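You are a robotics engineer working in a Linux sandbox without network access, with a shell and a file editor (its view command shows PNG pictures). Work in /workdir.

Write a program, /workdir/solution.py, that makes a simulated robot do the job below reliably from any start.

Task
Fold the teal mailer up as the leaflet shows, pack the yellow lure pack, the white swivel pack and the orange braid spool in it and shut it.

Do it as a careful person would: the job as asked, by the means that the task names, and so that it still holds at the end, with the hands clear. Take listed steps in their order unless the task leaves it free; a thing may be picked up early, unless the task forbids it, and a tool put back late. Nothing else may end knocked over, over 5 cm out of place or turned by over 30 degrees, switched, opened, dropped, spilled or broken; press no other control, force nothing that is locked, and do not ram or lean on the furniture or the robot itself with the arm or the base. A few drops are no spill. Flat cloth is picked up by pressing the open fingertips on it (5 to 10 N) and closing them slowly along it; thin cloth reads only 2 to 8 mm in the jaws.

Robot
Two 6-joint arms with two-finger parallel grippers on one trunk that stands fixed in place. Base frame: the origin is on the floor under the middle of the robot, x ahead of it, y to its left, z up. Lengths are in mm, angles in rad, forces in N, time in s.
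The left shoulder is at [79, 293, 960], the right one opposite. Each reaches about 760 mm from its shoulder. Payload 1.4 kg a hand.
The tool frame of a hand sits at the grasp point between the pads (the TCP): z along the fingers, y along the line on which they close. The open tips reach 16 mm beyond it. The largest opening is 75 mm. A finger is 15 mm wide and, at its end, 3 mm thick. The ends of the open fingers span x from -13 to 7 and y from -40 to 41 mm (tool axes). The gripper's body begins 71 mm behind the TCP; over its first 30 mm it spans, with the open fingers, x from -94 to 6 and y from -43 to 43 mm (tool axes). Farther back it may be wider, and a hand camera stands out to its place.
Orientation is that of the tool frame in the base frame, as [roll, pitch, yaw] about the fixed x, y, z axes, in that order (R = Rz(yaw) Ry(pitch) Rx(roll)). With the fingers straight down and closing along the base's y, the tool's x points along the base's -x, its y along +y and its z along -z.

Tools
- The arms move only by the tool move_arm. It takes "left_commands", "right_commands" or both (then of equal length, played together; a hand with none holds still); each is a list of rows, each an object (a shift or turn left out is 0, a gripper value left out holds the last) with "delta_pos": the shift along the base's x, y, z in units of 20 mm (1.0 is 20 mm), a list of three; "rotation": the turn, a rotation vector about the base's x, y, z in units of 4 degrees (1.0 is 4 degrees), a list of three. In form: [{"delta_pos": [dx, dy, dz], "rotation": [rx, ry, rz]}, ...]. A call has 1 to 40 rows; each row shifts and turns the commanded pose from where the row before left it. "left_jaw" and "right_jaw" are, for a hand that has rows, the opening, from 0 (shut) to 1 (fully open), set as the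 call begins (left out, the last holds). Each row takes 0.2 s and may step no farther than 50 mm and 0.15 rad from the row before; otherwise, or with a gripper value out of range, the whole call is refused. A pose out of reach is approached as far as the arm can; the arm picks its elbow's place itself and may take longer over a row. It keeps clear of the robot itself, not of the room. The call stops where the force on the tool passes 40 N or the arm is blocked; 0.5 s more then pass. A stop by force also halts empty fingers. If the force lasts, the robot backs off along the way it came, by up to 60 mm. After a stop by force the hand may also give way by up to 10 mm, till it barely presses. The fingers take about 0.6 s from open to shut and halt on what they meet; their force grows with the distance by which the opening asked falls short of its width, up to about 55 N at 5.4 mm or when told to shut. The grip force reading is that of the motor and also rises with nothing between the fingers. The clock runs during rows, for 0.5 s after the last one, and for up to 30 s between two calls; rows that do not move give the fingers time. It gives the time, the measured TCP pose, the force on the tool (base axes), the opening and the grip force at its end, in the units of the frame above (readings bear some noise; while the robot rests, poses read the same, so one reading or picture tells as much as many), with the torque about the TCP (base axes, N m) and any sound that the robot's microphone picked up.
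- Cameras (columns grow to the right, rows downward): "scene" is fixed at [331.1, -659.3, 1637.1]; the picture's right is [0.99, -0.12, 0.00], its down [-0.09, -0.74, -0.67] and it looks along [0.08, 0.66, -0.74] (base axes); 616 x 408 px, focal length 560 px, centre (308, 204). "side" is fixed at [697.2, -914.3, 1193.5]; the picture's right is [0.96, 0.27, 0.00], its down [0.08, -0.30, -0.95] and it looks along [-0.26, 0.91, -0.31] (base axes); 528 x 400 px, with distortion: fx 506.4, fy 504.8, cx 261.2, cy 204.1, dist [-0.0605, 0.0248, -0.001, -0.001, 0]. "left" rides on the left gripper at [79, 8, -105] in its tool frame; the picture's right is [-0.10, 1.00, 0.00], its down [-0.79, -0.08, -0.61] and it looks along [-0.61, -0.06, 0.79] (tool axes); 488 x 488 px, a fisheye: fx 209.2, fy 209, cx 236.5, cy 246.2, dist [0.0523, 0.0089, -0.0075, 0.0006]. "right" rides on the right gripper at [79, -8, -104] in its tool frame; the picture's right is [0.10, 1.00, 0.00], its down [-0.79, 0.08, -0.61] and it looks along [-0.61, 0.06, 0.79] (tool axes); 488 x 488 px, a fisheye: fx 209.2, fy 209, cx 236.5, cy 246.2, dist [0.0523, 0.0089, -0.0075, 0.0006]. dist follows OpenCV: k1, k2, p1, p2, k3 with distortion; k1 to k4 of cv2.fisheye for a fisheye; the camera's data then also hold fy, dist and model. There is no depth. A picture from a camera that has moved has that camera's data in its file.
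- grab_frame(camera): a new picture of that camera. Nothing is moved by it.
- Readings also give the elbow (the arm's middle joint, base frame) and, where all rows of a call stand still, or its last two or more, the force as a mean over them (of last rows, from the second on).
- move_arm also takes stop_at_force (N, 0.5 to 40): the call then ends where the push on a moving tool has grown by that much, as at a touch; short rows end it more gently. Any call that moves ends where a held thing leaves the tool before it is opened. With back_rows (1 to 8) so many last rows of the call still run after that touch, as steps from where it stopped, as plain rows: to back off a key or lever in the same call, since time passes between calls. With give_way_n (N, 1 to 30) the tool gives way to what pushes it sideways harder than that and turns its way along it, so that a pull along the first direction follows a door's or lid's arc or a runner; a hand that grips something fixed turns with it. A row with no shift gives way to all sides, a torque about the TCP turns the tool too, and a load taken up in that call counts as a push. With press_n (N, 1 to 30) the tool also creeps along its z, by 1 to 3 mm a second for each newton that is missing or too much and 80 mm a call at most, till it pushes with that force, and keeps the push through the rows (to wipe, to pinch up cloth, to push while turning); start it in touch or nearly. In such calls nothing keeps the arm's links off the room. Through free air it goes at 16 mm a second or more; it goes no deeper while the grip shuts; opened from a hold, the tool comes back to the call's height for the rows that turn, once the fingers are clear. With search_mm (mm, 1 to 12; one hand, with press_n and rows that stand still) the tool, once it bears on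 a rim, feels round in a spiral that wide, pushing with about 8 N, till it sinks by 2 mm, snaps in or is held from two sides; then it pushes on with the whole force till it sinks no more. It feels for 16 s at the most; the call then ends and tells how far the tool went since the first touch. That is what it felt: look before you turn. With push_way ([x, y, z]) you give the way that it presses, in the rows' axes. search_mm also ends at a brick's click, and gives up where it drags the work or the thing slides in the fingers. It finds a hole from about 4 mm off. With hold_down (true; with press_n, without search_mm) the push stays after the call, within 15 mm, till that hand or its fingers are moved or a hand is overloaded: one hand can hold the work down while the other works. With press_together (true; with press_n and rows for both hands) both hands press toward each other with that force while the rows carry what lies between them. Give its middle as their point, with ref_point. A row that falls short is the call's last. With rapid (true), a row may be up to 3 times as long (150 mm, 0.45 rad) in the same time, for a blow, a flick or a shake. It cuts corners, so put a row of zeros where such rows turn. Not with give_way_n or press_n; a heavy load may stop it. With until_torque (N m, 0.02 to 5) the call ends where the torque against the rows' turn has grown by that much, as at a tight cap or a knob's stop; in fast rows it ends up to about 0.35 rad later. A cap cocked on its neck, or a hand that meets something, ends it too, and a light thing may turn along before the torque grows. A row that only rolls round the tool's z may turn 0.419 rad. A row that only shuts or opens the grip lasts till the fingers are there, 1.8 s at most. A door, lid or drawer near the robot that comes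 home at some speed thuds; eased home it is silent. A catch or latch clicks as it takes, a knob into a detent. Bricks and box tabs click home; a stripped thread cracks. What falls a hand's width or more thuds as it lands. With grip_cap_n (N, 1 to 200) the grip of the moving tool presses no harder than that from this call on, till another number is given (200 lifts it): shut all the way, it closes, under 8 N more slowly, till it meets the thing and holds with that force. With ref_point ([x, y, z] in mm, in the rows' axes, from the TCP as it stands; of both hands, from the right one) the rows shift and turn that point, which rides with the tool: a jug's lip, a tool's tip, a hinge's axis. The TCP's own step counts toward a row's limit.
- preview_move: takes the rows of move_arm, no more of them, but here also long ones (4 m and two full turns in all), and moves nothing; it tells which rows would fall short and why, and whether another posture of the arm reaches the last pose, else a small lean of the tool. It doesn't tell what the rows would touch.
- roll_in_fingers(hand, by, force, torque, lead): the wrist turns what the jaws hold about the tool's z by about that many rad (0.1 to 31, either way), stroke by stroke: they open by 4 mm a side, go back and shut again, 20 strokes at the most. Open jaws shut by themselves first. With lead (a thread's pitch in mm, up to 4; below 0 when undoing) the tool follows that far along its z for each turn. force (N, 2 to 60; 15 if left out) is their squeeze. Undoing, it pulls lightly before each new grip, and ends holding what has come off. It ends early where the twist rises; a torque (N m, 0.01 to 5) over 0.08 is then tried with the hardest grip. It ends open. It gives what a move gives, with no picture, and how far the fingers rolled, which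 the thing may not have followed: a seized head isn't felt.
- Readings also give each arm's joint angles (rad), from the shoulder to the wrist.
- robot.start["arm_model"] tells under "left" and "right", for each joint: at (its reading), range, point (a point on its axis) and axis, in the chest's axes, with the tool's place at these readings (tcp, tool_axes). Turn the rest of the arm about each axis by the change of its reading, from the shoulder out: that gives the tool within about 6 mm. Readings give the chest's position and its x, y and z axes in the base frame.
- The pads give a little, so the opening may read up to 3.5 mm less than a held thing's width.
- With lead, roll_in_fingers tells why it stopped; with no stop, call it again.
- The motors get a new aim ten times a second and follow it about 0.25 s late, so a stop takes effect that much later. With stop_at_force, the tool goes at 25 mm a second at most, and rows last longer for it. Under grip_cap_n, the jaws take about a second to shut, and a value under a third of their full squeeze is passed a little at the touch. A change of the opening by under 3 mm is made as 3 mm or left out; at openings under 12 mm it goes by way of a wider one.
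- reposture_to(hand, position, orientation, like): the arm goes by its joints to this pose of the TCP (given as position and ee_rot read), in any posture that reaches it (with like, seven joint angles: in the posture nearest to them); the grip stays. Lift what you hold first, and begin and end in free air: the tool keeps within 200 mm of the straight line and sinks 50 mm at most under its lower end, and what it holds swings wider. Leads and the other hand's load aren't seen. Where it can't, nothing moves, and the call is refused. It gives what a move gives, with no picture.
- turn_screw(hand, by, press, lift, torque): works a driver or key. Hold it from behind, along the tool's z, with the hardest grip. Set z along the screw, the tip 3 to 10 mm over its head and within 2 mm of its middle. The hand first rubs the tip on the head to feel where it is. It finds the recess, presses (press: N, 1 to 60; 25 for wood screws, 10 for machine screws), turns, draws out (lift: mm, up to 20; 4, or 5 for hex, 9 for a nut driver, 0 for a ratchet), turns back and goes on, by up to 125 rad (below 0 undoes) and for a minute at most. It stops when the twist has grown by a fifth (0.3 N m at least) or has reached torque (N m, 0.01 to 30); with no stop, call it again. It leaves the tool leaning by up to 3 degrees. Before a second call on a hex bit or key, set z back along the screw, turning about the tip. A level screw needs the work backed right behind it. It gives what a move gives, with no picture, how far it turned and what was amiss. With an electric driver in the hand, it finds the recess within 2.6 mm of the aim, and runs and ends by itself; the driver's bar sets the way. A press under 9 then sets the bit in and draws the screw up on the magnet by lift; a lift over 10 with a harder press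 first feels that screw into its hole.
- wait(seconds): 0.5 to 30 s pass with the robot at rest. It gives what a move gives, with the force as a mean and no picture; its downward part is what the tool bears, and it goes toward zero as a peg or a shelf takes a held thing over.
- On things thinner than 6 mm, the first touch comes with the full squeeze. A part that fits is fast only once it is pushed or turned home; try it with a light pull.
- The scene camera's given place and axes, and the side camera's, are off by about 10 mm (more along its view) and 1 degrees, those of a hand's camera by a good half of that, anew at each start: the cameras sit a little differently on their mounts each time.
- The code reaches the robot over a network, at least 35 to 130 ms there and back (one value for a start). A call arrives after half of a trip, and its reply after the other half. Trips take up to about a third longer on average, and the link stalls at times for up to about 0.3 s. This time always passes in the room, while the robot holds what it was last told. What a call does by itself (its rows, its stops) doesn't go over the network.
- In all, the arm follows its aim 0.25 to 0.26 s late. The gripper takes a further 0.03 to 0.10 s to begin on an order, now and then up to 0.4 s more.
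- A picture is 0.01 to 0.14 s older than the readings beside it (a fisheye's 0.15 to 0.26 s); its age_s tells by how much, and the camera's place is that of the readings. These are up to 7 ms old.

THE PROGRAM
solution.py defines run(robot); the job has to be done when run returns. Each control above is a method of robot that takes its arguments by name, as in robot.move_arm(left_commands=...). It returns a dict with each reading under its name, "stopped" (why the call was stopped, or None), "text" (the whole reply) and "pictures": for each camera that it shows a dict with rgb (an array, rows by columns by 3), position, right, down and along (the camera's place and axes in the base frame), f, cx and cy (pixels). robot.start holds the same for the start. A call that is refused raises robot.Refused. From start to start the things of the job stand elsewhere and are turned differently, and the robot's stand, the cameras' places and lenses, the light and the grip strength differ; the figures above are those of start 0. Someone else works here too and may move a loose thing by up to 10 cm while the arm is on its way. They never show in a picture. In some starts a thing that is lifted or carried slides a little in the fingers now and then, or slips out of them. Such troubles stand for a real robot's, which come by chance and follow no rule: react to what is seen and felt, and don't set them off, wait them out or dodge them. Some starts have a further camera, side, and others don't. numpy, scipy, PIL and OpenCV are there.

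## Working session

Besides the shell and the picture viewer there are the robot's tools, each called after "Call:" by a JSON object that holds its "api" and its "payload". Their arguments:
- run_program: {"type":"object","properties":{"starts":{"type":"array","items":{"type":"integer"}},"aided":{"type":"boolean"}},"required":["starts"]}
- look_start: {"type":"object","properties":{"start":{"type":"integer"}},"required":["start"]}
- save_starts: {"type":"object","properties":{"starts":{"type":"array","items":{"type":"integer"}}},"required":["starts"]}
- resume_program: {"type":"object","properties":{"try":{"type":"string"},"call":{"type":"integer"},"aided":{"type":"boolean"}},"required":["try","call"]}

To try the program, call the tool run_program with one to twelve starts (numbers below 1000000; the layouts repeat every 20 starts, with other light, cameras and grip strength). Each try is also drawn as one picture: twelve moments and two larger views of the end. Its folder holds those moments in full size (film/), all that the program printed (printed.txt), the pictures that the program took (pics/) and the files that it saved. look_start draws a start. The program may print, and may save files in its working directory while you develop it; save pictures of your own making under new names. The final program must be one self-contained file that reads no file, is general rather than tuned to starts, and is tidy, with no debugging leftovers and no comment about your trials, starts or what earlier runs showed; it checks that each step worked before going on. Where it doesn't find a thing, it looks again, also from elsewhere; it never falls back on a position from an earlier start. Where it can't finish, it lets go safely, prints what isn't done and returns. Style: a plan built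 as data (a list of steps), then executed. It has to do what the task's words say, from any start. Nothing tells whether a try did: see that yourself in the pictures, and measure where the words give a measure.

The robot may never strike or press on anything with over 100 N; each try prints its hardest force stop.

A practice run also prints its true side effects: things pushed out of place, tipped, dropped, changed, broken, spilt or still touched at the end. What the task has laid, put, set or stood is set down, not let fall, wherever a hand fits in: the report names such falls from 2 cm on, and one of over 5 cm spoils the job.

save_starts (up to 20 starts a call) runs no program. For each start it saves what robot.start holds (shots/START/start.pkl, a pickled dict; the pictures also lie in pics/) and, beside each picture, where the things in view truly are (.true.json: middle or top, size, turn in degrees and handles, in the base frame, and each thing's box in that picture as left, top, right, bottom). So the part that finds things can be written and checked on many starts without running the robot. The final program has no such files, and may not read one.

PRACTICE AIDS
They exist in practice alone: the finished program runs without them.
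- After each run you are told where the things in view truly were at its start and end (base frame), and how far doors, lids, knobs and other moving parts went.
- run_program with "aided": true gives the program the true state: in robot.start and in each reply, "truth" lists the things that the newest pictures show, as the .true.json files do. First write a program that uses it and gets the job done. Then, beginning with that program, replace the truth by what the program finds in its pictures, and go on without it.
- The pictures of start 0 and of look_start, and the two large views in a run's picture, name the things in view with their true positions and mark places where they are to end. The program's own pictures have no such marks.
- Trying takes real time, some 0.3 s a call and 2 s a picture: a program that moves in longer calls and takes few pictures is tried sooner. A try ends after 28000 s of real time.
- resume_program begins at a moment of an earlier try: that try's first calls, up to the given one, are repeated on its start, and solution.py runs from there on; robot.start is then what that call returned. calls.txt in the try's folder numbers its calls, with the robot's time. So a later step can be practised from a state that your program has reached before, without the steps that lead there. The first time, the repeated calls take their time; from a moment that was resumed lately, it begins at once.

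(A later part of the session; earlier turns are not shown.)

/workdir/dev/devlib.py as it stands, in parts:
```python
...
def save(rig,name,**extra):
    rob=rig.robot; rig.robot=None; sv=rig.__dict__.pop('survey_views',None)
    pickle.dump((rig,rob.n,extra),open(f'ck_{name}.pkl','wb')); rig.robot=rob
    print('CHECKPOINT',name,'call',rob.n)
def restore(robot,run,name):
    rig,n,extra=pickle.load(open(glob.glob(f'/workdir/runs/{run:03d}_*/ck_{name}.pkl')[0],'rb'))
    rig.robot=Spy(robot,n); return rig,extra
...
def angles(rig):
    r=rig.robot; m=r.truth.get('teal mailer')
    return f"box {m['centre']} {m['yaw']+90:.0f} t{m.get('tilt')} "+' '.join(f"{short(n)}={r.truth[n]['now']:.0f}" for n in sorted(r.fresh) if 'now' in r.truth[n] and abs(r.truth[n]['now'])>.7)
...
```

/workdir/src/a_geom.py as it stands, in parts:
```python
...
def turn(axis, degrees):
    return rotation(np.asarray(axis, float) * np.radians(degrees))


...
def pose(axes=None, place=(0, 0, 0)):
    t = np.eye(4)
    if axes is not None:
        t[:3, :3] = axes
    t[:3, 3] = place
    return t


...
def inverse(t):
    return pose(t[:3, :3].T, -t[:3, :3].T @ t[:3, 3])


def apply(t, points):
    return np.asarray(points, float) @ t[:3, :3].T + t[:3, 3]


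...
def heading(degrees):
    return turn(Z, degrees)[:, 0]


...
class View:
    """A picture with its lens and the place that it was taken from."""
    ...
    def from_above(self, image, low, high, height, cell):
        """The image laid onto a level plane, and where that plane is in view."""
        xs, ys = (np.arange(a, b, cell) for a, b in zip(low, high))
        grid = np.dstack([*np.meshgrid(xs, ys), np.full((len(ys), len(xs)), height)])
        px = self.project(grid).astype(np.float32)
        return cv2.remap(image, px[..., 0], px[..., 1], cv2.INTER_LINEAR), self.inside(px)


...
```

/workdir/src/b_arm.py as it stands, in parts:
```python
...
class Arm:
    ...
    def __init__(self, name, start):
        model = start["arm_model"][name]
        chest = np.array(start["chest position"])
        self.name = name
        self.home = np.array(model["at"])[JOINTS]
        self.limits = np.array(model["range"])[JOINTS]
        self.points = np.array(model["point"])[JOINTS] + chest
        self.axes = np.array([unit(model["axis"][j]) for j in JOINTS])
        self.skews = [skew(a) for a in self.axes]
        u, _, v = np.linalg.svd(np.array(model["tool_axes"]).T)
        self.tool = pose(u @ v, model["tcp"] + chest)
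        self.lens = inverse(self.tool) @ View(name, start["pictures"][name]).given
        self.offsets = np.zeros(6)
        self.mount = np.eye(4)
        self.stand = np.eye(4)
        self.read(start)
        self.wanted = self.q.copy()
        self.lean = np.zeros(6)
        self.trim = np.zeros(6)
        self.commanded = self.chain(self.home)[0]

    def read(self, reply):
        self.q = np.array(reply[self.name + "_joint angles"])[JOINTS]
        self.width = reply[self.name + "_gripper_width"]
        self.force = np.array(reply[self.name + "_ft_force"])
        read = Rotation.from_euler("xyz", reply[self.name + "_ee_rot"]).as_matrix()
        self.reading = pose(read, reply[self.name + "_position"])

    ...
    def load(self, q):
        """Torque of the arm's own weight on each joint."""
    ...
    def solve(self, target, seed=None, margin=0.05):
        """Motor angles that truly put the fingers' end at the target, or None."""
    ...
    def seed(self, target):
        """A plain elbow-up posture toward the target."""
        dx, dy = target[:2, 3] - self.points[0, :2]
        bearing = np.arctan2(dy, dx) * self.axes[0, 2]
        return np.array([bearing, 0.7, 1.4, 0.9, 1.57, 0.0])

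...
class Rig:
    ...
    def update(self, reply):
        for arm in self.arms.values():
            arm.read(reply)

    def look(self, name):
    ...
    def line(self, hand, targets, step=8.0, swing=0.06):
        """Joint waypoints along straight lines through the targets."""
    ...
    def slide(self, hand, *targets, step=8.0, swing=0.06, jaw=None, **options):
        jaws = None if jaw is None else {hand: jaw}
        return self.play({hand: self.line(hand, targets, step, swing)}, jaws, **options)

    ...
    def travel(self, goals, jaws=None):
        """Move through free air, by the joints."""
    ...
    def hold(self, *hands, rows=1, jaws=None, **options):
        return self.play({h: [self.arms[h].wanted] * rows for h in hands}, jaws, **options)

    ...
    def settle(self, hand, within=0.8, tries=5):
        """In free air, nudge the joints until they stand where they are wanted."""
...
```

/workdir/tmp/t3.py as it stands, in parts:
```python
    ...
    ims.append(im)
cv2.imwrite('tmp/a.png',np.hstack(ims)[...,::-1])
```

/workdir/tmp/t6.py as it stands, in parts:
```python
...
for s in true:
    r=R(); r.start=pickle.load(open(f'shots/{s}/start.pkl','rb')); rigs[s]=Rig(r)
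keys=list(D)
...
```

Call:
{"api": "resume_program", "payload": {"try": "012_start8", "call": 98, "aided": true}}

```text
start 8: the program ran to its end; ended at 207 s after 27 calls; force stops 0; side effects: order is still touched; picture: runs/017_start8/film.png
truly, at the start (base frame, mm): teal mailer middle [347.0, 160.0, 741.0], turned -90.0 degrees; yellow lure pack middle [494.0, -191.0, 762.0], turned -89.0 degrees; teal mailer inside top [351.0, 160.0, 743.0], turned -90.0 degrees; white swivel pack middle [354.0, -203.0, 761.0], turned -89.0 degrees; orange braid spool middle [426.0, -172.0, 761.0], turned -89.0 degrees; teal mailer right inner wall middle [348.0, -27.0, 741.0], turned to 0.0 degrees (shut 90.0, open 0.0); teal mailer front wall middle [264.0, 160.0, 741.0], turned to 0.0 degrees (shut 90.0, open 0.0); teal mailer right wall top middle [348.0, 5.0, 741.0], turned to 0.0 degrees (shut 90.0, open 0.0); order board middle [426.0, -192.0, 746.0], turned -89.0 degrees; teal mailer right front ear middle [266.0, 46.0, 741.0], turned to -0.0 degrees (shut 90.0, open 0.0); teal mailer right outer wall middle [348.0, 37.0, 741.0], turned to -0.0 degrees (shut 90.0, open 0.0); teal mailer back wall middle [430.0, 160.0, 741.0], turned to -0.0 degrees (shut 90.0, open 0.0); teal mailer left front ear middle [265.0, 273.0, 741.0], turned to -0.0 degrees (shut 90.0, open 0.0); teal mailer left outer wall middle [347.0, 282.0, 741.0], turned to -0.0 degrees (shut 90.0, open 0.0); teal mailer right back ear middle [429.0, 47.0, 741.0], turned to 0.0 degrees (shut 90.0, open 0.0); teal mailer left wall top middle [346.0, 315.0, 741.0], turned to 0.0 degrees (shut 90.0, open 0.0)
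truly, at the end (base frame, mm): teal mailer middle [379.0, 161.0, 741.0], turned -90.0 degrees; yellow lure pack middle [494.0, -191.0, 762.0], turned -89.0 degrees; teal mailer inside top [383.0, 161.0, 743.0], turned -90.0 degrees; white swivel pack middle [354.0, -203.0, 761.0], turned -89.0 degrees; orange braid spool middle [426.0, -172.0, 761.0], turned -89.0 degrees; teal mailer back wall middle [462.0, 162.0, 741.0], turned to 0.0 degrees (shut 90.0, open 0.0); teal mailer right back ear middle [461.0, 48.0, 742.0], turned to 0.1 degrees (shut 90.0, open 0.0); teal mailer right outer wall middle [380.0, 39.0, 742.0], turned to 0.0 degrees (shut 90.0, open 0.0); teal mailer left back ear middle [460.0, 276.0, 742.0], turned to 1.2 degrees (shut 90.0, open 0.0); teal mailer right wall top middle [380.0, 7.0, 742.0], turned to 0.0 degrees (shut 90.0, open 0.0); teal mailer left wall top middle [378.0, 316.0, 742.0], turned to -0.0 degrees (shut 90.0, open 0.0); teal mailer left outer wall middle [378.0, 284.0, 742.0], turned to 0.0 degrees (shut 90.0, open 0.0); teal mailer left inner wall middle [377.0, 348.0, 742.0], turned to -0.0 degrees (shut 90.0, open 0.0); teal mailer left lid wing middle [543.0, 266.0, 742.0], turned to 0.0 degrees (shut 90.0, open 0.0); teal mailer front wall middle [296.0, 161.0, 742.0], turned to 0.1 degrees (shut 90.0, open 0.0); teal mailer right front ear middle [298.0, 47.0, 742.0], turned to 0.0 degrees (shut 90.0, open 0.0)
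truly, parts that move: teal mailer right inner wall turns from 90 (shut) to 0 (open) degrees: 0 at the start, 0 to 0 on the way, 0 at the end; teal mailer front wall turns from 90 (shut) to 0 (open) degrees: 0 at the start, 0 to 0.1 on the way, 0.1 at the end; teal mailer right wall top turns from 90 (shut) to 0 (open) degrees: 0 at the start, 0 to 0 on the way, 0 at the end; teal mailer right front ear turns from 90 (shut) to 0 (open) degrees: -0 at the start, -0 to -0 on the way, 0 at the end; teal mailer right outer wall turns from 90 (shut) to 0 (open) degrees: -0 at the start, -0 to -0 on the way, 0 at the end; teal mailer back wall turns from 90 (shut) to 0 (open) degrees: -0 at the start, -0 to -0 on the way, 0 at the end; teal mailer left front ear turns from 90 (shut) to 0 (open) degrees: -0 at the start, -0 to -0 on the way, 0 at the end; teal mailer left outer wall turns from 90 (shut) to 0 (open) degrees: -0 at the start, -0 to -0 on the way, 0 at the end
[ 77.4 147.2   0.4] [1.1 0.2 1.5] t0 
[ 77.4 141.    0. ] [1.  2.6 1.3] t0 
[ 77.1 139.8   0.5] [ 1.2  5.5 -0.1] t0 
3 [ 76.7 139.8   1.2] [ 0.8  4.7 -2.2] t0 
6 [ 77.4 120.9   6.3] [-0.1 -1.1 -1.7] t0 LBE=1
10 [ 80.1 115.7  11.8] [ 1.2 -0.6 -0.6] t0 LBE=1
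15 [ 80.2 115.7  15.5] [ 1.   0.2 -1.2] t0 LBE=1
20 [ 75.4 115.3  17.3] [ 0.2  1.2 -1.1] t0 LBE=1
25 [ 75.2 115.2  18.9] [-0.1  0.7 -1.9] t0 LBE=1
30 [ 75.1 113.5  22.2] [ 0.   0.  -1.4] t0 LBE=1
35 [ 75.2 112.1  23.9] [ 0.3  0.1 -1.4] t0 LBE=1
40 [ 75.6 108.2  28.6] [ 0.   1.2 -1.9] t0 LBE=1
45 [ 74.4 107.3  30. ] [-0.5  0.8 -0.6] t0 LBE=1
50 [ 74.5 103.7  32. ] [ 1.1  0.1 -0.6] t0 LBE=1
60 [74.1 97.9 35. ] [-0.1  0.4 -1.1] t0 LBE=1
CHECKPOINT up call 122
[ 76.4 146.3  69.5] [-0.3 -0.8 -1.3] t0 LBE=1
30s [ 78.7 147.7  73.7] [ 0.8 -0.5 -0.8] t0 LBE=1
```

```bash
cd /workdir; cat > solution.py <<'E'
import sys; sys.path.insert(0,'/workdir/dev')
from devlib import *
def run(robot):
    rig,ex=restore(robot,12,'above'); B=ex['B']
    def T(p,along,cam): return B@pose(aim(along,cam),p)
    L=rig.arms['left']; Rr=rig.arms['right']
    def pr(*a): print(*a,(inverse(B)@L.tip())[:3,3],L.width,L.force,angles(rig)[28:])
    rig.slide('left',T([-119,50,70],-Z,Y),step=20); u=78
    def H(a,w=75,p=(u,70,3)):
        ax=turn(X,a)@aim(-Z,-X); return B@pose(ax,np.array(p)+turn(X,a)@[0,w/2,0])
    rig.travel({'left':pose(place=[0,0,50])@H(-2.3)},{'left':75}); rig.slide('left',pose(place=[0,0,8])@H(-2.3)); rig.settle('left'); rig.look('left'); rig.slide('left',H(-2.3)); pr('down')
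    rig.push['left']=np.array([0,0,-10.]); rig.hold('left'); pr('press')
    rig.hold('left',rows=5,jaws={'left':0},grip_cap_n=4); pr('grip'); print(rig.robot.last['left_grasp_force'])
    for a in (0,3,6,10,15,20,25,30,35,40,45):
        rig.slide('left',H(a,L.width)); pr(a)
        if L.width<45: return
        if a in (20,45): rig.look('left')
    w=L.width
    rig.hold('left',rows=2,jaws={'left':75}); rig.push['left']=np.zeros(3); pr('open')
    rig.slide('left',H(45,w)@pose(place=[0,0,-40]),step=4); 
    rig.look('left'); pr(); save(rig,'up',B=B)
    rig.update(rig.robot.wait(seconds=30)); pr('30s')
E
```

```text
(no output)
```

Call:
{"api": "resume_program", "payload": {"try": "012_start8", "call": 98, "aided": true}}

```text
start 8: the program ran to its end; ended at 174 s after 18 calls; force stops 0; side effects: order is still touched; order back is still touched; picture: runs/018_start8/film.png
truly, at the start (base frame, mm): teal mailer middle [347.0, 160.0, 741.0], turned -90.0 degrees; yellow lure pack middle [494.0, -191.0, 762.0], turned -89.0 degrees; teal mailer inside top [351.0, 160.0, 743.0], turned -90.0 degrees; white swivel pack middle [354.0, -203.0, 761.0], turned -89.0 degrees; orange braid spool middle [426.0, -172.0, 761.0], turned -89.0 degrees; teal mailer right inner wall middle [348.0, -27.0, 741.0], turned to 0.0 degrees (shut 90.0, open 0.0); teal mailer front wall middle [264.0, 160.0, 741.0], turned to 0.0 degrees (shut 90.0, open 0.0); teal mailer right wall top middle [348.0, 5.0, 741.0], turned to 0.0 degrees (shut 90.0, open 0.0); order board middle [426.0, -192.0, 746.0], turned -89.0 degrees; teal mailer right front ear middle [266.0, 46.0, 741.0], turned to -0.0 degrees (shut 90.0, open 0.0); teal mailer right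 outer wall middle [348.0, 37.0, 741.0], turned to -0.0 degrees (shut 90.0, open 0.0); teal mailer back wall middle [430.0, 160.0, 741.0], turned to -0.0 degrees (shut 90.0, open 0.0); teal mailer left front ear middle [265.0, 273.0, 741.0], turned to -0.0 degrees (shut 90.0, open 0.0); teal mailer left outer wall middle [347.0, 282.0, 741.0], turned to -0.0 degrees (shut 90.0, open 0.0); teal mailer right back ear middle [429.0, 47.0, 741.0], turned to 0.0 degrees (shut 90.0, open 0.0); teal mailer left wall top middle [346.0, 315.0, 741.0], turned to 0.0 degrees (shut 90.0, open 0.0)
truly, at the end (base frame, mm): teal mailer middle [379.0, 161.0, 741.0], turned -90.0 degrees; yellow lure pack middle [494.0, -191.0, 762.0], turned -89.0 degrees; teal mailer inside top [383.0, 161.0, 743.0], turned -90.0 degrees; white swivel pack middle [354.0, -203.0, 761.0], turned -89.0 degrees; orange braid spool middle [426.0, -172.0, 761.0], turned -89.0 degrees; teal mailer left back ear middle [459.0, 276.0, 743.0], turned to 3.7 degrees (shut 90.0, open 0.0); teal mailer back wall middle [462.0, 162.0, 741.0], turned to 0.0 degrees (shut 90.0, open 0.0); teal mailer right back ear middle [461.0, 48.0, 742.0], turned to 0.1 degrees (shut 90.0, open 0.0); teal mailer right outer wall middle [380.0, 39.0, 742.0], turned to 0.0 degrees (shut 90.0, open 0.0); teal mailer left outer wall middle [378.0, 284.0, 742.0], turned to 0.0 degrees (shut 90.0, open 0.0); teal mailer left lid wing middle [543.0, 266.0, 742.0], turned to 0.0 degrees (shut 90.0, open 0.0); teal mailer left wall top middle [378.0, 316.0, 742.0], turned to 0.0 degrees (shut 90.0, open 0.0); teal mailer right wall top middle [380.0, 6.0, 742.0], turned to 0.0 degrees (shut 90.0, open 0.0); teal mailer left inner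 wall middle [377.0, 348.0, 742.0], turned to 0.0 degrees (shut 90.0, open 0.0); teal mailer lid middle [543.0, 163.0, 742.0], turned to 0.0 degrees (shut 90.0, open 0.0); teal mailer front wall middle [296.0, 161.0, 742.0], turned to 0.1 degrees (shut 90.0, open 0.0)
truly, parts that move: teal mailer right inner wall turns from 90 (shut) to 0 (open) degrees: 0 at the start, 0 to 0 on the way, 0 at the end; teal mailer front wall turns from 90 (shut) to 0 (open) degrees: 0 at the start, 0 to 0.1 on the way, 0.1 at the end; teal mailer right wall top turns from 90 (shut) to 0 (open) degrees: 0 at the start, 0 to 0 on the way, 0 at the end; teal mailer right front ear turns from 90 (shut) to 0 (open) degrees: -0 at the start, -0 to -0 on the way, 0 at the end; teal mailer right outer wall turns from 90 (shut) to 0 (open) degrees: -0 at the start, -0 to -0 on the way, 0 at the end; teal mailer back wall turns from 90 (shut) to 0 (open) degrees: -0 at the start, -0 to -0 on the way, 0 at the end; teal mailer left front ear turns from 90 (shut) to 0 (open) degrees: -0 at the start, -0 to -0 on the way, 0 at the end; teal mailer left outer wall turns from 90 (shut) to 0 (open) degrees: -0 at the start, -0 to -0 on the way, 0 at the end
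down [ 75.5 107.8   0.4] 74.9 [0.  0.3 2.1] t0 
press [ 75.4 108.   -0.9] 74.5 [-0.1 -0.5 12.2] t0 
grip [ 75.5 108.4  -1.1] 72.2 [ 1.8  0.7 14.1] t0 
2.7
0 [ 75.6 106.6  -0.2] 66.1 [-1.3  0.6  7.7] t0 
3 [ 75.7 106.2   1.7] 66.1 [-2.   2.4 10. ] t0 LBE=5
6 [ 75.6 105.5   3.8] 66.1 [-1.5  2.5 11.3] t0 LBE=9
10 [ 76.2 106.1   6.2] 62.7 [-1.7  2.   9.3] t0 LBE=14
15 [ 76.8 105.2   8.7] 61.9 [-2.4  1.9 10.6] t0 LBE=21
20 [ 76.6 100.3   8.4] 44.1 [-2.3  1.9 10.2] t0 LBE=4
```

```bash
cd /workdir; python3 - <<'E'
s=open('solution.py').read()
s=s.replace("np.array([0,0,-10.]); rig.hold('left'); pr('press')","np.array([0,0,-20.]); rig.hold('left'); pr('press')").replace("rows=5,jaws={'left':0},grip_cap_n=4","rows=10,jaws={'left':0},grip_cap_n=8")
s=s.replace("""    w=L.width
    rig.hold('left',rows=2,jaws={'left':75}); rig.push['left']=np.zeros(3); pr('open')""","""    w=L.width
    rig.hold('left',rows=2,jaws={'left':75}); rig.push['left']=np.zeros(3); pr('open')""").replace("(0,3,6,10,15,20,25,30,35,40,45)","(0,3,6,10,15,20,25,30,35)").replace("H(45,w)","H(35,w)")
open('solution.py','w').write(s)
E
```

```text
(no output)
```

Call:
{"api": "resume_program", "payload": {"try": "012_start8", "call": 98, "aided": true}}

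```text
start 8: the program ran to its end; ended at 215 s after 26 calls; force stops 0; side effects: order is still touched; picture: runs/019_start8/film.png
truly, at the start (base frame, mm): teal mailer middle [347.0, 160.0, 741.0], turned -90.0 degrees; yellow lure pack middle [494.0, -191.0, 762.0], turned -89.0 degrees; teal mailer inside top [351.0, 160.0, 743.0], turned -90.0 degrees; white swivel pack middle [354.0, -203.0, 761.0], turned -89.0 degrees; orange braid spool middle [426.0, -172.0, 761.0], turned -89.0 degrees; teal mailer right inner wall middle [348.0, -27.0, 741.0], turned to 0.0 degrees (shut 90.0, open 0.0); teal mailer front wall middle [264.0, 160.0, 741.0], turned to 0.0 degrees (shut 90.0, open 0.0); teal mailer right wall top middle [348.0, 5.0, 741.0], turned to 0.0 degrees (shut 90.0, open 0.0); order board middle [426.0, -192.0, 746.0], turned -89.0 degrees; teal mailer right front ear middle [266.0, 46.0, 741.0], turned to -0.0 degrees (shut 90.0, open 0.0); teal mailer right outer wall middle [348.0, 37.0, 741.0], turned to -0.0 degrees (shut 90.0, open 0.0); teal mailer back wall middle [430.0, 160.0, 741.0], turned to -0.0 degrees (shut 90.0, open 0.0); teal mailer left front ear middle [265.0, 273.0, 741.0], turned to -0.0 degrees (shut 90.0, open 0.0); teal mailer left outer wall middle [347.0, 282.0, 741.0], turned to -0.0 degrees (shut 90.0, open 0.0); teal mailer right back ear middle [429.0, 47.0, 741.0], turned to 0.0 degrees (shut 90.0, open 0.0); teal mailer left wall top middle [346.0, 315.0, 741.0], turned to 0.0 degrees (shut 90.0, open 0.0)
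truly, at the end (base frame, mm): teal mailer middle [381.0, 161.0, 741.0], turned -89.0 degrees; yellow lure pack middle [494.0, -191.0, 762.0], turned -89.0 degrees; teal mailer inside top [385.0, 161.0, 743.0], turned -89.0 degrees; white swivel pack middle [354.0, -203.0, 761.0], turned -89.0 degrees; orange braid spool middle [426.0, -172.0, 761.0], turned -89.0 degrees; teal mailer left back ear middle [461.0, 275.0, 749.0], turned to 17.2 degrees (shut 90.0, open 0.0); teal mailer back wall middle [464.0, 162.0, 741.0], turned to 0.0 degrees (shut 90.0, open 0.0); teal mailer right back ear middle [464.0, 49.0, 742.0], turned to 0.1 degrees (shut 90.0, open 0.0); teal mailer right outer wall middle [382.0, 39.0, 742.0], turned to 0.0 degrees (shut 90.0, open 0.0); teal mailer left outer wall middle [380.0, 284.0, 742.0], turned to 0.0 degrees (shut 90.0, open 0.0); teal mailer left lid wing middle [545.0, 266.0, 742.0], turned to 0.1 degrees (shut 90.0, open 0.0); teal mailer right wall top middle [383.0, 6.0, 742.0], turned to 0.0 degrees (shut 90.0, open 0.0); teal mailer left wall top middle [379.0, 316.0, 742.0], turned to -0.0 degrees (shut 90.0, open 0.0); teal mailer lid middle [545.0, 163.0, 742.0], turned to 0.0 degrees (shut 90.0, open 0.0); teal mailer front wall middle [298.0, 160.0, 742.0], turned to 0.1 degrees (shut 90.0, open 0.0); teal mailer right front ear middle [301.0, 47.0, 742.0], turned to 0.0 degrees (shut 90.0, open 0.0)
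truly, parts that move: teal mailer right inner wall turns from 90 (shut) to 0 (open) degrees: 0 at the start, 0 to 0 on the way, 0 at the end; teal mailer front wall turns from 90 (shut) to 0 (open) degrees: 0 at the start, 0 to 0.1 on the way, 0.1 at the end; teal mailer right wall top turns from 90 (shut) to 0 (open) degrees: 0 at the start, 0 to 0 on the way, 0 at the end; teal mailer right front ear turns from 90 (shut) to 0 (open) degrees: -0 at the start, -0 to -0 on the way, 0 at the end; teal mailer right outer wall turns from 90 (shut) to 0 (open) degrees: -0 at the start, -0 to -0 on the way, 0 at the end; teal mailer back wall turns from 90 (shut) to 0 (open) degrees: -0 at the start, -0 to -0 on the way, 0 at the end; teal mailer left front ear turns from 90 (shut) to 0 (open) degrees: -0 at the start, -0 to -0 on the way, 0 at the end; teal mailer left outer wall turns from 90 (shut) to 0 (open) degrees: -0 at the start, -0 to -0 on the way, 0 at the end
down [ 75.5 107.8   0.4] 74.9 [0.  0.3 2.1] t0 
press [ 75.1 108.4  -2.4] 74.5 [ 1.8 -0.2 24. ] t0 
grip [ 75.1 108.7  -2.4] 72.6 [ 0.7  0.1 22.8] t0 
5.1
0 [ 75.8 107.   -1.8] 66.1 [-0.8  2.4 15.2] t0 
3 [ 75.4 106.3   0. ] 66.1 [-0.8  3.7 19.6] t0 LBE=4
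6 [ 75.  105.4   1.1] 65.7 [-0.9  3.6 19.8] t0 LBE=9
10 [ 75.3 104.5   3.7] 65.4 [-1.8  3.1 21. ] t0 LBE=14
15 [ 76.1 104.1   6.9] 62.3 [-1.2  2.7 20. ] t0 LBE=21
20 [ 76.6 103.7   9.5] 59.3 [-1.4  3.2 19.8] t0 LBE=28
25 [ 76.4 102.2  11. ] 58.5 [-2.2  3.1 21.5] t0 LBE=34
30 [ 76.2 103.7  12.3] 52.4 [-1.1  4.7 19. ] t0 LBE=38
35 [ 76.  104.   13.5] 49.0 [ 0.1  5.3 18.8] t0 LBE=42
open [ 76.3 112.1  21.4] 73.3 [ 0.4  4.8 21.1] t0 LBE=17
[76.2 88.1 32.1] 74.9 [-4.1  3.9 -2.2] t0 LBE=17
CHECKPOINT up call 123
30s [76.2 87.2 32.3] 74.9 [-2.   2.9 -1.6] t0 LBE=17
```

```bash
cd /workdir; cat > solution.py <<'E'
import sys; sys.path.insert(0,'/workdir/dev')
from devlib import *
def run(robot):
    rig,ex=restore(robot,19,'up'); B=ex['B']
    def T(p,along,cam): return B@pose(aim(along,cam),p)
    L=rig.arms['left']; Rr=rig.arms['right']
    def pr(*a): print(*a,(inverse(B)@L.tip())[:3,3],L.force,angles(rig)[28:])
    u=78; al=[0,-.7,-1]
    rig.slide('left',pose(place=[0,0,40])@L.tip(),step=10); rig.slide('left',T([u,155,60],al,-X),jaw=0,step=20,swing=.12,grip_cap_n=200)
    rig.slide('left',T([u,155,4],al,-X)); rig.settle('left'); rig.look('left')
    def arc(a,r,d,tilt=35):
        a=np.radians(a); return B@pose(turn(X,-tilt)@aim(-Z,-X),[u,89.8+r*np.cos(a)+d*np.sin(a),1.5+r*np.sin(a)-d*np.cos(a)])
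    rig.slide('left',T([u,130,4],al,-X),step=4); pr('under')
    last=20
    for goal in (60,90,115,135,160):
        rig.slide('left',*[arc(a,38,3,max(35,min(a-30,60))) for a in range(last,goal+1,5)],step=4); pr('at',goal)
        last=goal-45
        rig.slide('left',*[arc(a,38,3,max(35,min(a-30,60))) for a in range(goal,last-1,-5)],step=8); pr('  off')
    rig.update(rig.robot.wait(seconds=30)); pr('30s')
    rig.update(rig.robot.wait(seconds=30)); pr('60s')
E
```

```text
(no output)
```

Call:
{"api": "resume_program", "payload": {"try": "019_start8", "call": 123, "aided": true}}

```text
start 8: the program ran to its end; ended at 292 s after 20 calls; force stops 0; side effects: order is still touched; order left back ear is still touched; picture: runs/020_start8/film.png
truly, at the start (base frame, mm): teal mailer middle [347.0, 160.0, 741.0], turned -90.0 degrees; yellow lure pack middle [494.0, -191.0, 762.0], turned -89.0 degrees; teal mailer inside top [351.0, 160.0, 743.0], turned -90.0 degrees; white swivel pack middle [354.0, -203.0, 761.0], turned -89.0 degrees; orange braid spool middle [426.0, -172.0, 761.0], turned -89.0 degrees; teal mailer right inner wall middle [348.0, -27.0, 741.0], turned to 0.0 degrees (shut 90.0, open 0.0); teal mailer front wall middle [264.0, 160.0, 741.0], turned to 0.0 degrees (shut 90.0, open 0.0); teal mailer right wall top middle [348.0, 5.0, 741.0], turned to 0.0 degrees (shut 90.0, open 0.0); order board middle [426.0, -192.0, 746.0], turned -89.0 degrees; teal mailer right front ear middle [266.0, 46.0, 741.0], turned to -0.0 degrees (shut 90.0, open 0.0); teal mailer right outer wall middle [348.0, 37.0, 741.0], turned to -0.0 degrees (shut 90.0, open 0.0); teal mailer back wall middle [430.0, 160.0, 741.0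], turned to -0.0 degrees (shut 90.0, open 0.0); teal mailer left front ear middle [265.0, 273.0, 741.0], turned to -0.0 degrees (shut 90.0, open 0.0); teal mailer left outer wall middle [347.0, 282.0, 741.0], turned to -0.0 degrees (shut 90.0, open 0.0); teal mailer right back ear middle [429.0, 47.0, 741.0], turned to 0.0 degrees (shut 90.0, open 0.0); teal mailer left wall top middle [346.0, 315.0, 741.0], turned to 0.0 degrees (shut 90.0, open 0.0)
truly, at the end (base frame, mm): teal mailer middle [381.0, 162.0, 741.0], turned -89.0 degrees; yellow lure pack middle [494.0, -191.0, 762.0], turned -89.0 degrees; teal mailer inside top [385.0, 162.0, 743.0], turned -89.0 degrees; white swivel pack middle [354.0, -203.0, 761.0], turned -89.0 degrees; orange braid spool middle [426.0, -172.0, 761.0], turned -89.0 degrees; teal mailer left back ear middle [462.0, 243.0, 763.0], turned to 112.1 degrees (shut 90.0, open 0.0); teal mailer back wall middle [464.0, 163.0, 741.0], turned to 0.0 degrees (shut 90.0, open 0.0); teal mailer right back ear middle [463.0, 49.0, 742.0], turned to 0.1 degrees (shut 90.0, open 0.0); teal mailer right outer wall middle [382.0, 39.0, 742.0], turned to 0.1 degrees (shut 90.0, open 0.0); teal mailer left outer wall middle [380.0, 284.0, 742.0], turned to 0.0 degrees (shut 90.0, open 0.0); teal mailer left lid wing middle [545.0, 266.0, 742.0], turned to 0.2 degrees (shut 90.0, open 0.0); teal mailer left wall top middle [379.0, 317.0, 742.0], turned to -0.0 degrees (shut 90.0, open 0.0); teal mailer right wall top middle [382.0, 7.0, 742.0], turned to -0.0 degrees (shut 90.0, open 0.0); teal mailer left inner wall middle [379.0, 348.0, 742.0], turned to -0.0 degrees (shut 90.0, open 0.0); teal mailer front wall middle [298.0, 161.0, 742.0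], turned to 0.1 degrees (shut 90.0, open 0.0); teal mailer lid middle [545.0, 163.0, 742.0], turned to -0.0 degrees (shut 90.0, open 0.0)
truly, parts that move: teal mailer right inner wall turns from 90 (shut) to 0 (open) degrees: 0 at the start, 0 to 0 on the way, 0 at the end; teal mailer front wall turns from 90 (shut) to 0 (open) degrees: 0 at the start, 0 to 0.1 on the way, 0.1 at the end; teal mailer right wall top turns from 90 (shut) to 0 (open) degrees: 0 at the start, 0 to 0 on the way, -0 at the end; teal mailer right front ear turns from 90 (shut) to 0 (open) degrees: -0 at the start, -0 to -0 on the way, 0 at the end; teal mailer right outer wall turns from 90 (shut) to 0 (open) degrees: -0 at the start, -0 to 0.1 on the way, 0.1 at the end; teal mailer back wall turns from 90 (shut) to 0 (open) degrees: -0 at the start, -0 to -0 on the way, 0 at the end; teal mailer left front ear turns from 90 (shut) to 0 (open) degrees: -0 at the start, -0 to -0 on the way, 0 at the end; teal mailer left outer wall turns from 90 (shut) to 0 (open) degrees: -0 at the start, -0 to 0.1 on the way, 0 at the end
under [ 75.  134.5   3.5] [ 1.5  3.6 -1. ] t0 LBE=19
at 60 [ 75.1 115.8  30.3] [ 2.9  2.6 -1.1] t0 LBE=57
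  off [ 77.1 129.2   8.6] [-2.9 -2.   1. ] t0 LBE=30
at 90 [76.1 96.9 33.1] [-2.5 -0.3  0.6] t0 LBE=82
  off [ 74.9 117.6  27. ] [-3.1 -1.7  0.5] t0 LBE=53
at 115 [75.5 79.7 35.6] [ 2.2  2.2 -0.4] t0 LBE=110
  off [ 76.4 105.3  37.1] [ 2.9  1.7 -1.4] t0 LBE=73
at 135 [75.4 68.5 31.1] [ 0.2  1.5 -0.8] t0 LBE=129
  off [77.9 91.1 40. ] [-3.5 -1.8  1.5] t0 LBE=93
at 160 [75.6 57.2 18.4] [0.1 0.5 1.5] t0 LBE=155
  off [78.4 76.2 38.3] [-3.4 -1.4  0.8] t0 LBE=114
30s [79.  77.3 38. ] [-1.8 -1.1  0.7] t0 LBE=112
60s [78.5 77.8 36.7] [-1.4 -0.5  1.2] t0 LBE=112
```

```bash
cd /workdir; python3 - <<'E'
s=open('solution.py').read()
i=s.index("    last=20")
s=s[:i]+'''    last=20
    for goal,t in ((90,0),(90,20),(115,0),(115,20),(135,0),(150,0),(165,0),(165,20)):
        rig.slide('left',*[arc(a,38,3,max(35,min(a-30,60))) for a in range(last,goal+1,5)],step=4)
        if t: rig.update(rig.robot.wait(seconds=t))
        a0=rig.robot.truth['left back ear']['now']
        last=goal-70
        rig.slide('left',*[arc(a,38,3,max(35,min(a-30,60))) for a in range(goal,last-1,-5)],step=8); print(goal,t,a0,rig.robot.truth['left back ear']['now'])
    for k in range(3): rig.update(rig.robot.wait(seconds=30)); print(rig.robot.truth['left back ear']['now'])
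'''
open('solution.py','w').write(s)
E
```

```text
(no output)
```

Call:
{"api": "resume_program", "payload": {"try": "019_start8", "call": 123, "aided": true}}

```text
start 8: the program ran to its end; ended at 423 s after 31 calls; force stops 0; side effects: order is still touched; picture: runs/021_start8/film.png
truly, at the start (base frame, mm): teal mailer middle [347.0, 160.0, 741.0], turned -90.0 degrees; yellow lure pack middle [494.0, -191.0, 762.0], turned -89.0 degrees; teal mailer inside top [351.0, 160.0, 743.0], turned -90.0 degrees; white swivel pack middle [354.0, -203.0, 761.0], turned -89.0 degrees; orange braid spool middle [426.0, -172.0, 761.0], turned -89.0 degrees; teal mailer right inner wall middle [348.0, -27.0, 741.0], turned to 0.0 degrees (shut 90.0, open 0.0); teal mailer front wall middle [264.0, 160.0, 741.0], turned to 0.0 degrees (shut 90.0, open 0.0); teal mailer right wall top middle [348.0, 5.0, 741.0], turned to 0.0 degrees (shut 90.0, open 0.0); order board middle [426.0, -192.0, 746.0], turned -89.0 degrees; teal mailer right front ear middle [266.0, 46.0, 741.0], turned to -0.0 degrees (shut 90.0, open 0.0); teal mailer right outer wall middle [348.0, 37.0, 741.0], turned to -0.0 degrees (shut 90.0, open 0.0); teal mailer back wall middle [430.0, 160.0, 741.0], turned to -0.0 degrees (shut 90.0, open 0.0); teal mailer left front ear middle [265.0, 273.0, 741.0], turned to -0.0 degrees (shut 90.0, open 0.0); teal mailer left outer wall middle [347.0, 282.0, 741.0], turned to -0.0 degrees (shut 90.0, open 0.0); teal mailer right back ear middle [429.0, 47.0, 741.0], turned to 0.0 degrees (shut 90.0, open 0.0); teal mailer left wall top middle [346.0, 315.0, 741.0], turned to 0.0 degrees (shut 90.0, open 0.0)
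truly, at the end (base frame, mm): teal mailer middle [381.0, 162.0, 741.0], turned -89.0 degrees; yellow lure pack middle [494.0, -191.0, 762.0], turned -89.0 degrees; teal mailer inside top [385.0, 162.0, 743.0], turned -89.0 degrees; white swivel pack middle [354.0, -203.0, 761.0], turned -89.0 degrees; orange braid spool middle [426.0, -172.0, 761.0], turned -89.0 degrees; teal mailer left back ear middle [462.0, 250.0, 765.0], turned to 97.3 degrees (shut 90.0, open 0.0); teal mailer back wall middle [464.0, 163.0, 741.0], turned to 0.0 degrees (shut 90.0, open 0.0); teal mailer right back ear middle [464.0, 49.0, 742.0], turned to 0.1 degrees (shut 90.0, open 0.0); teal mailer right outer wall middle [382.0, 40.0, 742.0], turned to 0.1 degrees (shut 90.0, open 0.0); teal mailer left outer wall middle [380.0, 285.0, 742.0], turned to 0.0 degrees (shut 90.0, open 0.0); teal mailer left lid wing middle [545.0, 267.0, 742.0], turned to 0.1 degrees (shut 90.0, open 0.0); teal mailer left wall top middle [380.0, 317.0, 742.0], turned to -0.0 degrees (shut 90.0, open 0.0); teal mailer right wall top middle [383.0, 7.0, 742.0], turned to -0.0 degrees (shut 90.0, open 0.0); teal mailer left inner wall middle [380.0, 349.0, 742.0], turned to -0.0 degrees (shut 90.0, open 0.0); teal mailer front wall middle [298.0, 161.0, 742.0], turned to 0.0 degrees (shut 90.0, open 0.0); teal mailer right front ear middle [301.0, 48.0, 742.0], turned to 0.0 degrees (shut 90.0, open 0.0)
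truly, parts that move: teal mailer right inner wall turns from 90 (shut) to 0 (open) degrees: 0 at the start, 0 to 0 on the way, 0 at the end; teal mailer front wall turns from 90 (shut) to 0 (open) degrees: 0 at the start, 0 to 0.1 on the way, 0 at the end; teal mailer right wall top turns from 90 (shut) to 0 (open) degrees: 0 at the start, 0 to 0 on the way, -0 at the end; teal mailer right front ear turns from 90 (shut) to 0 (open) degrees: -0 at the start, -0 to -0 on the way, 0 at the end; teal mailer right outer wall turns from 90 (shut) to 0 (open) degrees: -0 at the start, -0 to 0.1 on the way, 0.1 at the end; teal mailer back wall turns from 90 (shut) to 0 (open) degrees: -0 at the start, -0 to -0 on the way, 0 at the end; teal mailer left front ear turns from 90 (shut) to 0 (open) degrees: -0 at the start, -0 to -0 on the way, -0 at the end; teal mailer left outer wall turns from 90 (shut) to 0 (open) degrees: -0 at the start, -0 to 0.1 on the way, 0 at the end
under [ 77.1 135.    2.9] [ 3.4  3.9 -0.5] t0 LBE=18
90 0 80.2 41.3
90 20 84.5 48.9
115 0 110.2 56.3
115 20 112.0 65.9
135 0 131.8 71.6
150 0 145.0 84.9
165 0 158.3 97.7
165 20 162.2 99.0
97.4
97.4
97.3
```

```bash
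cd /workdir; cat > tmp/reach.py <<'E'
import sys; sys.path.insert(0,'/workdir/dev')
from devlib import *
st=pickle.load(open('shots/8/start.pkl','rb'))
A={h:Arm(h,st) for h in HANDS}
a=A['left']; print(a.limits.round(2).tolist()); t=a.tool@pose(place=TIP)
print(apply(inverse(t),a.points)); print(a.points); print(a.lens[:3,3])
# lowest elevation reachable for each direction the wrist lies in
for h,p in (('left',(400,160,770)),('left',(400,300,770)),('left',(400,50,770)),('right',(400,160,770)),('right',(400,50,770)),('right',(400,-50,770)),('right',(330,160,770))):
    out=[]
    for az in range(0,360,30):
        best=None
        for e in range(90,9,-10):
            d=np.cos(np.radians(e))*heading(az)+np.sin(np.radians(e))*Z
            ok=any(A[h].solve(pose(aim(-d,s*heading(az+90)),p),A[h].seed(pose(place=p))) is not None for s in (1,-1))
            if ok: best=e
        out.append(f'{az}:{best}')
    print(h,p,' '.join(out))
E
python3 tmp/reach.py
cat > tmp/top.py <<'E'
import sys; sys.path.insert(0,'/workdir/dev')
from devlib import *
ims=[]
for s in range(20):
    st=pickle.load(open(f'shots/{s}/start.pkl','rb'))
    v=View('scene',st['pictures']['scene'])
    im,seen=v.from_above(v.rgb,(100,-450),(900,750),740,4)
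    im=(im*seen[...,None]).astype(np.uint8)
    im=np.ascontiguousarray(im.transpose(1,0,2)[::-1,::-1])
    for x in (215,400,600,700): cv2.line(im,(0,int((900-x)/4)),(6,int((900-x)/4)),(255,255,0),1)
    cv2.line(im,(0,int((900-640)/4)),(300,int((900-640)/4)),(255,0,0),1)
    for y in (0,400): cv2.line(im,(int((750-y)/4),0),(int((750-y)/4),200),(255,255,0),1)
    cv2.putText(im,str(s),(2,12),0,.5,(255,255,255)); ims.append(im)
cv2.imwrite('tmp/a.png',np.vstack([np.hstack(ims[i:i+4]) for i in range(0,20,4)])[...,::-1])
E
python3 tmp/top.py
```

```text
[[-2.58, 3.02], [-1.54, 2.06], [0.03, 3.05], [-1.54, 1.54], [0.03, 3.11], [-2.06, 2.06]]
[[ 242.7  158.3   40.9]
 [ 225.3  148.3    0.1]
 [ 178.2  119.1 -258. ]
 [ -43.6   -0.9 -255.6]
 [ -78.8  -18.8 -181.6]
 [ -44.    -0.  -146.3]]
[[  60.   300.   919.1]
 [  77.5  290.3  960. ]
 [ 125.2  263.8 1218.3]
 [ 345.8  141.5 1216.5]
 [ 380.5  122.3 1142.6]
 [ 345.8  141.  1107.2]]
[  79.2    7.8 -105.2]
left (400, 160, 770) 0:60 30:60 60:40 90:10 120:20 150:30 180:30 210:10 240:20 270:50 300:60 330:70
left (400, 300, 770) 0:60 30:60 60:50 90:30 120:10 150:20 180:40 210:20 240:10 270:30 300:50 330:60
left (400, 50, 770) 0:70 30:70 60:30 90:10 120:20 150:30 180:10 210:10 240:50 270:70 300:70 330:70
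right (400, 160, 770) 0:None 30:None 60:None 90:None 120:None 150:None 180:10 210:10 240:10 270:10 300:None 330:None
right (400, 50, 770) 0:90 30:80 60:80 90:90 120:90 150:30 180:10 210:20 240:20 270:10 300:20 330:None
right (400, -50, 770) 0:70 30:70 60:70 90:70 120:50 150:10 180:10 210:30 240:20 270:10 300:30 330:70
right (330, 160, 770) 0:None 30:None 60:None 90:None 120:None 150:None 180:10 210:10 240:20 270:10 300:10 330:None
```

View /workdir/tmp/a.png

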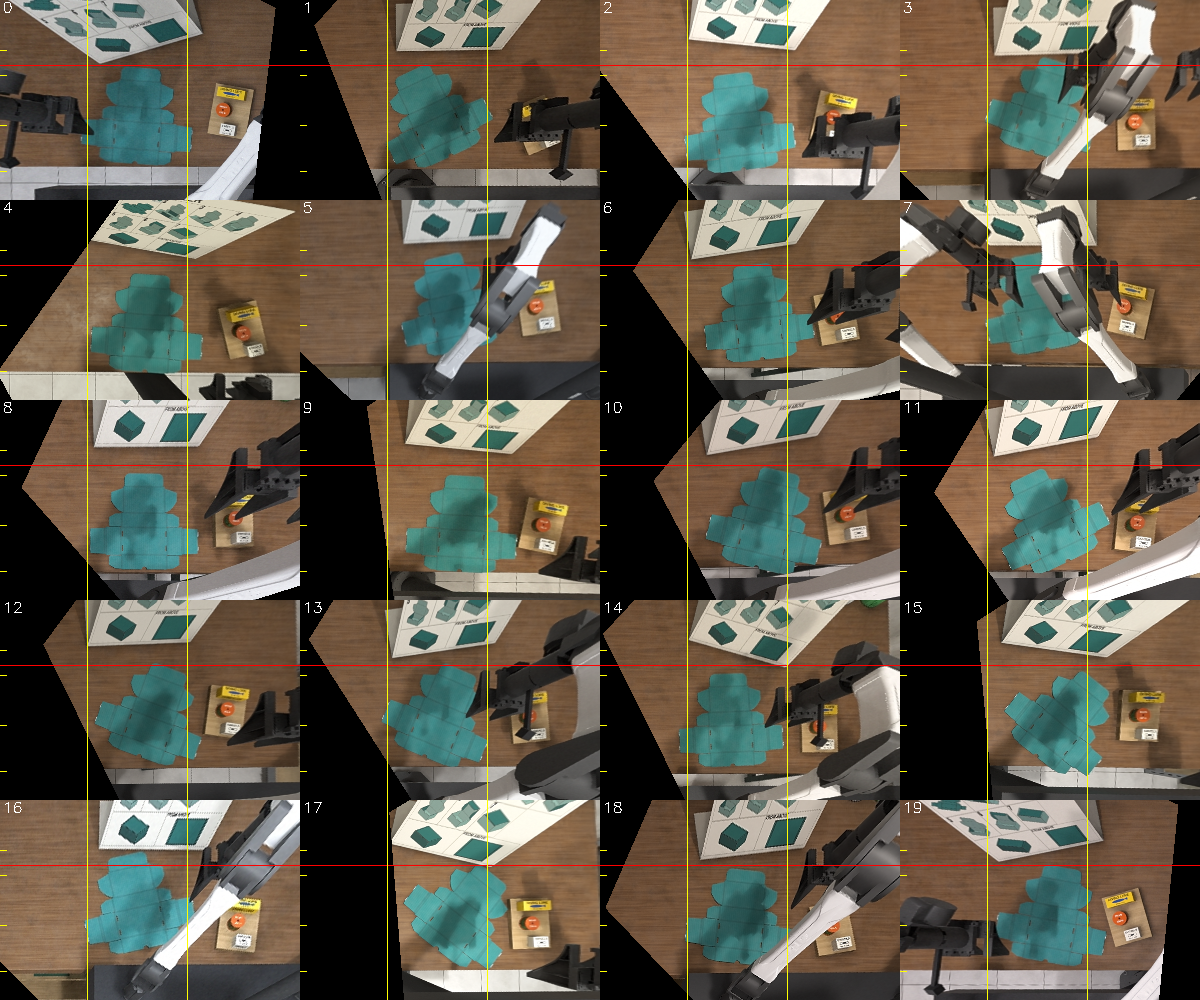

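```bash
cd /workdir; cat > solution.py <<'E'
import sys; sys.path.insert(0,'/workdir/dev')
from devlib import *
def run(robot):
    rig,ex=restore(robot,12,'above'); B=ex['B']
    def T(p,along,cam): return B@pose(aim(along,cam),p)
    L=rig.arms['left']; Rr=rig.arms['right']
    def pr(*a): print(*a,(inverse(B)@L.tip())[:3,3],L.width,L.force,angles(rig)[28:])
    rig.slide('left',T([-119,50,70],-Z,Y),step=20)
    def H(a,w,p):
        ax=turn(X,a)@aim(-Z,-X); return B@pose(ax,np.array(p)+turn(X,a)@[0,w/2,0])
    for p,angs in (((78,70,3),(0,3,6,10)),((0,146,3),(0,3,6,10,15,20,25,30))):
        rig.travel({'left':pose(place=[0,0,50])@H(-2.3,75,p)},{'left':75}); rig.slide('left',pose(place=[0,0,8])@H(-2.3,75,p)); rig.settle('left'); rig.look('left'); rig.slide('left',H(-2.3,75,p))
        rig.push['left']=np.array([0,0,-20.]); rig.hold('left')
        rig.hold('left',rows=14,jaws={'left':0},grip_cap_n=8); pr('grip')
        for a in angs:
            rig.slide('left',H(a,L.width,p)); pr(a)
            if L.width<35: return
        rig.update(rig.robot.wait(seconds=30)); pr('30s')
        w=L.width
        rig.hold('left',rows=2,jaws={'left':75}); rig.push['left']=np.zeros(3); pr('open')
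        rig.slide('left',pose(place=[0,0,40])@H(a,75,p),step=4); pr()
        rig.update(rig.robot.wait(seconds=20)); pr('20s')
E
```

```text
(no output)
```

Call:
{"api": "resume_program", "payload": {"try": "012_start8", "call": 98, "aided": true}}

```text
start 8: the program ran to its end; ended at 308 s after 40 calls; force stops 0; side effects: order is still touched; picture: runs/022_start8/film.png
truly, at the start (base frame, mm): teal mailer middle [347.0, 160.0, 741.0], turned -90.0 degrees; yellow lure pack middle [494.0, -191.0, 762.0], turned -89.0 degrees; teal mailer inside top [351.0, 160.0, 743.0], turned -90.0 degrees; white swivel pack middle [354.0, -203.0, 761.0], turned -89.0 degrees; orange braid spool middle [426.0, -172.0, 761.0], turned -89.0 degrees; teal mailer right inner wall middle [348.0, -27.0, 741.0], turned to 0.0 degrees (shut 90.0, open 0.0); teal mailer front wall middle [264.0, 160.0, 741.0], turned to 0.0 degrees (shut 90.0, open 0.0); teal mailer right wall top middle [348.0, 5.0, 741.0], turned to 0.0 degrees (shut 90.0, open 0.0); order board middle [426.0, -192.0, 746.0], turned -89.0 degrees; teal mailer right front ear middle [266.0, 46.0, 741.0], turned to -0.0 degrees (shut 90.0, open 0.0); teal mailer right outer wall middle [348.0, 37.0, 741.0], turned to -0.0 degrees (shut 90.0, open 0.0); teal mailer back wall middle [430.0, 160.0, 741.0], turned to -0.0 degrees (shut 90.0, open 0.0); teal mailer left front ear middle [265.0, 273.0, 741.0], turned to -0.0 degrees (shut 90.0, open 0.0); teal mailer left outer wall middle [347.0, 282.0, 741.0], turned to -0.0 degrees (shut 90.0, open 0.0); teal mailer right back ear middle [429.0, 47.0, 741.0], turned to 0.0 degrees (shut 90.0, open 0.0); teal mailer left wall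 top middle [346.0, 315.0, 741.0], turned to 0.0 degrees (shut 90.0, open 0.0)
truly, at the end (base frame, mm): teal mailer middle [379.0, 162.0, 741.0], turned -89.0 degrees; yellow lure pack middle [494.0, -191.0, 762.0], turned -89.0 degrees; teal mailer inside top [383.0, 162.0, 743.0], turned -89.0 degrees; white swivel pack middle [354.0, -203.0, 761.0], turned -89.0 degrees; orange braid spool middle [426.0, -172.0, 761.0], turned -89.0 degrees; teal mailer left inner wall middle [377.0, 347.0, 749.0], turned to 13.6 degrees (shut 90.0, open 0.0); teal mailer back wall middle [462.0, 162.0, 741.0], turned to 0.0 degrees (shut 90.0, open 0.0); teal mailer right back ear middle [462.0, 49.0, 742.0], turned to 0.1 degrees (shut 90.0, open 0.0); teal mailer left wall top middle [378.0, 316.0, 742.0], turned to 1.2 degrees (shut 90.0, open 0.0); teal mailer right outer wall middle [380.0, 39.0, 742.0], turned to 0.1 degrees (shut 90.0, open 0.0); teal mailer left outer wall middle [378.0, 284.0, 742.0], turned to 0.0 degrees (shut 90.0, open 0.0); teal mailer right wall top middle [380.0, 7.0, 742.0], turned to -0.0 degrees (shut 90.0, open 0.0); teal mailer left back ear middle [460.0, 276.0, 742.0], turned to 2.3 degrees (shut 90.0, open 0.0); teal mailer front wall middle [296.0, 161.0, 742.0], turned to 0.1 degrees (shut 90.0, open 0.0); teal mailer left front ear middle [296.0, 274.0, 742.0], turned to -0.0 degrees (shut 90.0, open 0.0); teal mailer right front ear middle [298.0, 47.0, 742.0], turned to 0.0 degrees (shut 90.0, open 0.0)
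truly, parts that move: teal mailer right inner wall turns from 90 (shut) to 0 (open) degrees: 0 at the start, 0 to 0 on the way, 0 at the end; teal mailer front wall turns from 90 (shut) to 0 (open) degrees: 0 at the start, 0 to 0.1 on the way, 0.1 at the end; teal mailer right wall top turns from 90 (shut) to 0 (open) degrees: 0 at the start, 0 to 0 on the way, -0 at the end; teal mailer right front ear turns from 90 (shut) to 0 (open) degrees: -0 at the start, -0 to -0 on the way, 0 at the end; teal mailer right outer wall turns from 90 (shut) to 0 (open) degrees: -0 at the start, -0 to 0.1 on the way, 0.1 at the end; teal mailer back wall turns from 90 (shut) to 0 (open) degrees: -0 at the start, -0 to -0 on the way, 0 at the end; teal mailer left front ear turns from 90 (shut) to 0 (open) degrees: -0 at the start, -0 to -0 on the way, -0 at the end; teal mailer left outer wall turns from 90 (shut) to 0 (open) degrees: -0 at the start, -0.2 to -0 on the way, 0 at the end
grip [ 79.  108.5  -1.8] 72.6 [-0.9  0.3 21.3] t0 
0 [ 78.9 106.4  -1.5] 67.3 [-1.7  1.9 15.7] t0 
3 [ 79.2 106.    0.1] 67.3 [-1.1  3.  19. ] t0 LBE=4
6 [ 79.6 105.6   2. ] 66.9 [-0.8  2.8 19.8] t0 LBE=8
10 [ 79.2 103.8   4.1] 66.5 [-0.8  3.6 20.2] t0 LBE=14
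30s [ 79.2 104.1   4.5] 66.1 [-0.1  2.3 19.2] t0 LBE=15
open [ 78.8 107.5   5.3] 74.5 [-0.6  3.8 19.3] t0 LBE=2
[ 78.8 108.7  49.8] 74.9 [ 0.2  0.3 -1.5] t0 LBE=2
20s [ 80.2 109.3  52.4] 74.9 [ 0.6 -0.5 -1.8] t0 LBE=2
grip [  0.6 184.4  -0.7] 73.0 [ 0.1  1.5 20.5] t0 LBE=2
0 [ -0.5 180.4  -0.6] 65.4 [ 1.2  3.4 16. ] t0 LBE=2 LWT=1
3 [ -0.9 180.4   1.2] 63.5 [ 0.8  2.8 16.5] t0 LBE=2 LIW=2 LWT=3
6 [  0.1 179.9   3.4] 63.1 [ 0.6  3.4 16.5] t0 LBE=2 LIW=4 LWT=4
10 [ -0.3 178.9   5.5] 63.1 [ 1.4  3.  16.9] t0 LBE=2 LIW=7 LWT=6
15 [  0.1 177.8   8.4] 62.7 [-1.2  4.1 19. ] t0 LBE=2 LIW=10 LWT=9
20 [  0.4 176.6  10.7] 62.7 [-0.3  3.8 18.7] t0 LBE=2 LIW=12 LWT=12
25 [  0.7 177.   12.8] 59.7 [-0.2  4.1 18.2] t0 LBE=2 LIW=15 LWT=14
30 [  0.8 175.2  14.5] 59.3 [-0.5  4.4 19.8] t0 LBE=2 LIW=21 LWT=14
30s [  0.6 176.   14.5] 57.0 [-0.5  4.  19.5] t0 LBE=2 LIW=31 LWT=4
open [  0.4 182.1  19.6] 73.3 [-0.3  4.2 20.6] t0 LBE=2 LIW=14 LWT=1
[  0.3 182.1  63.6] 74.9 [ 0.5 -0.4 -0.9] t0 LBE=2 LIW=14 LWT=1
20s [  2.4 182.1  65.6] 74.9 [ 0.1 -2.1 -1.4] t0 LBE=2 LIW=14 LWT=1
```

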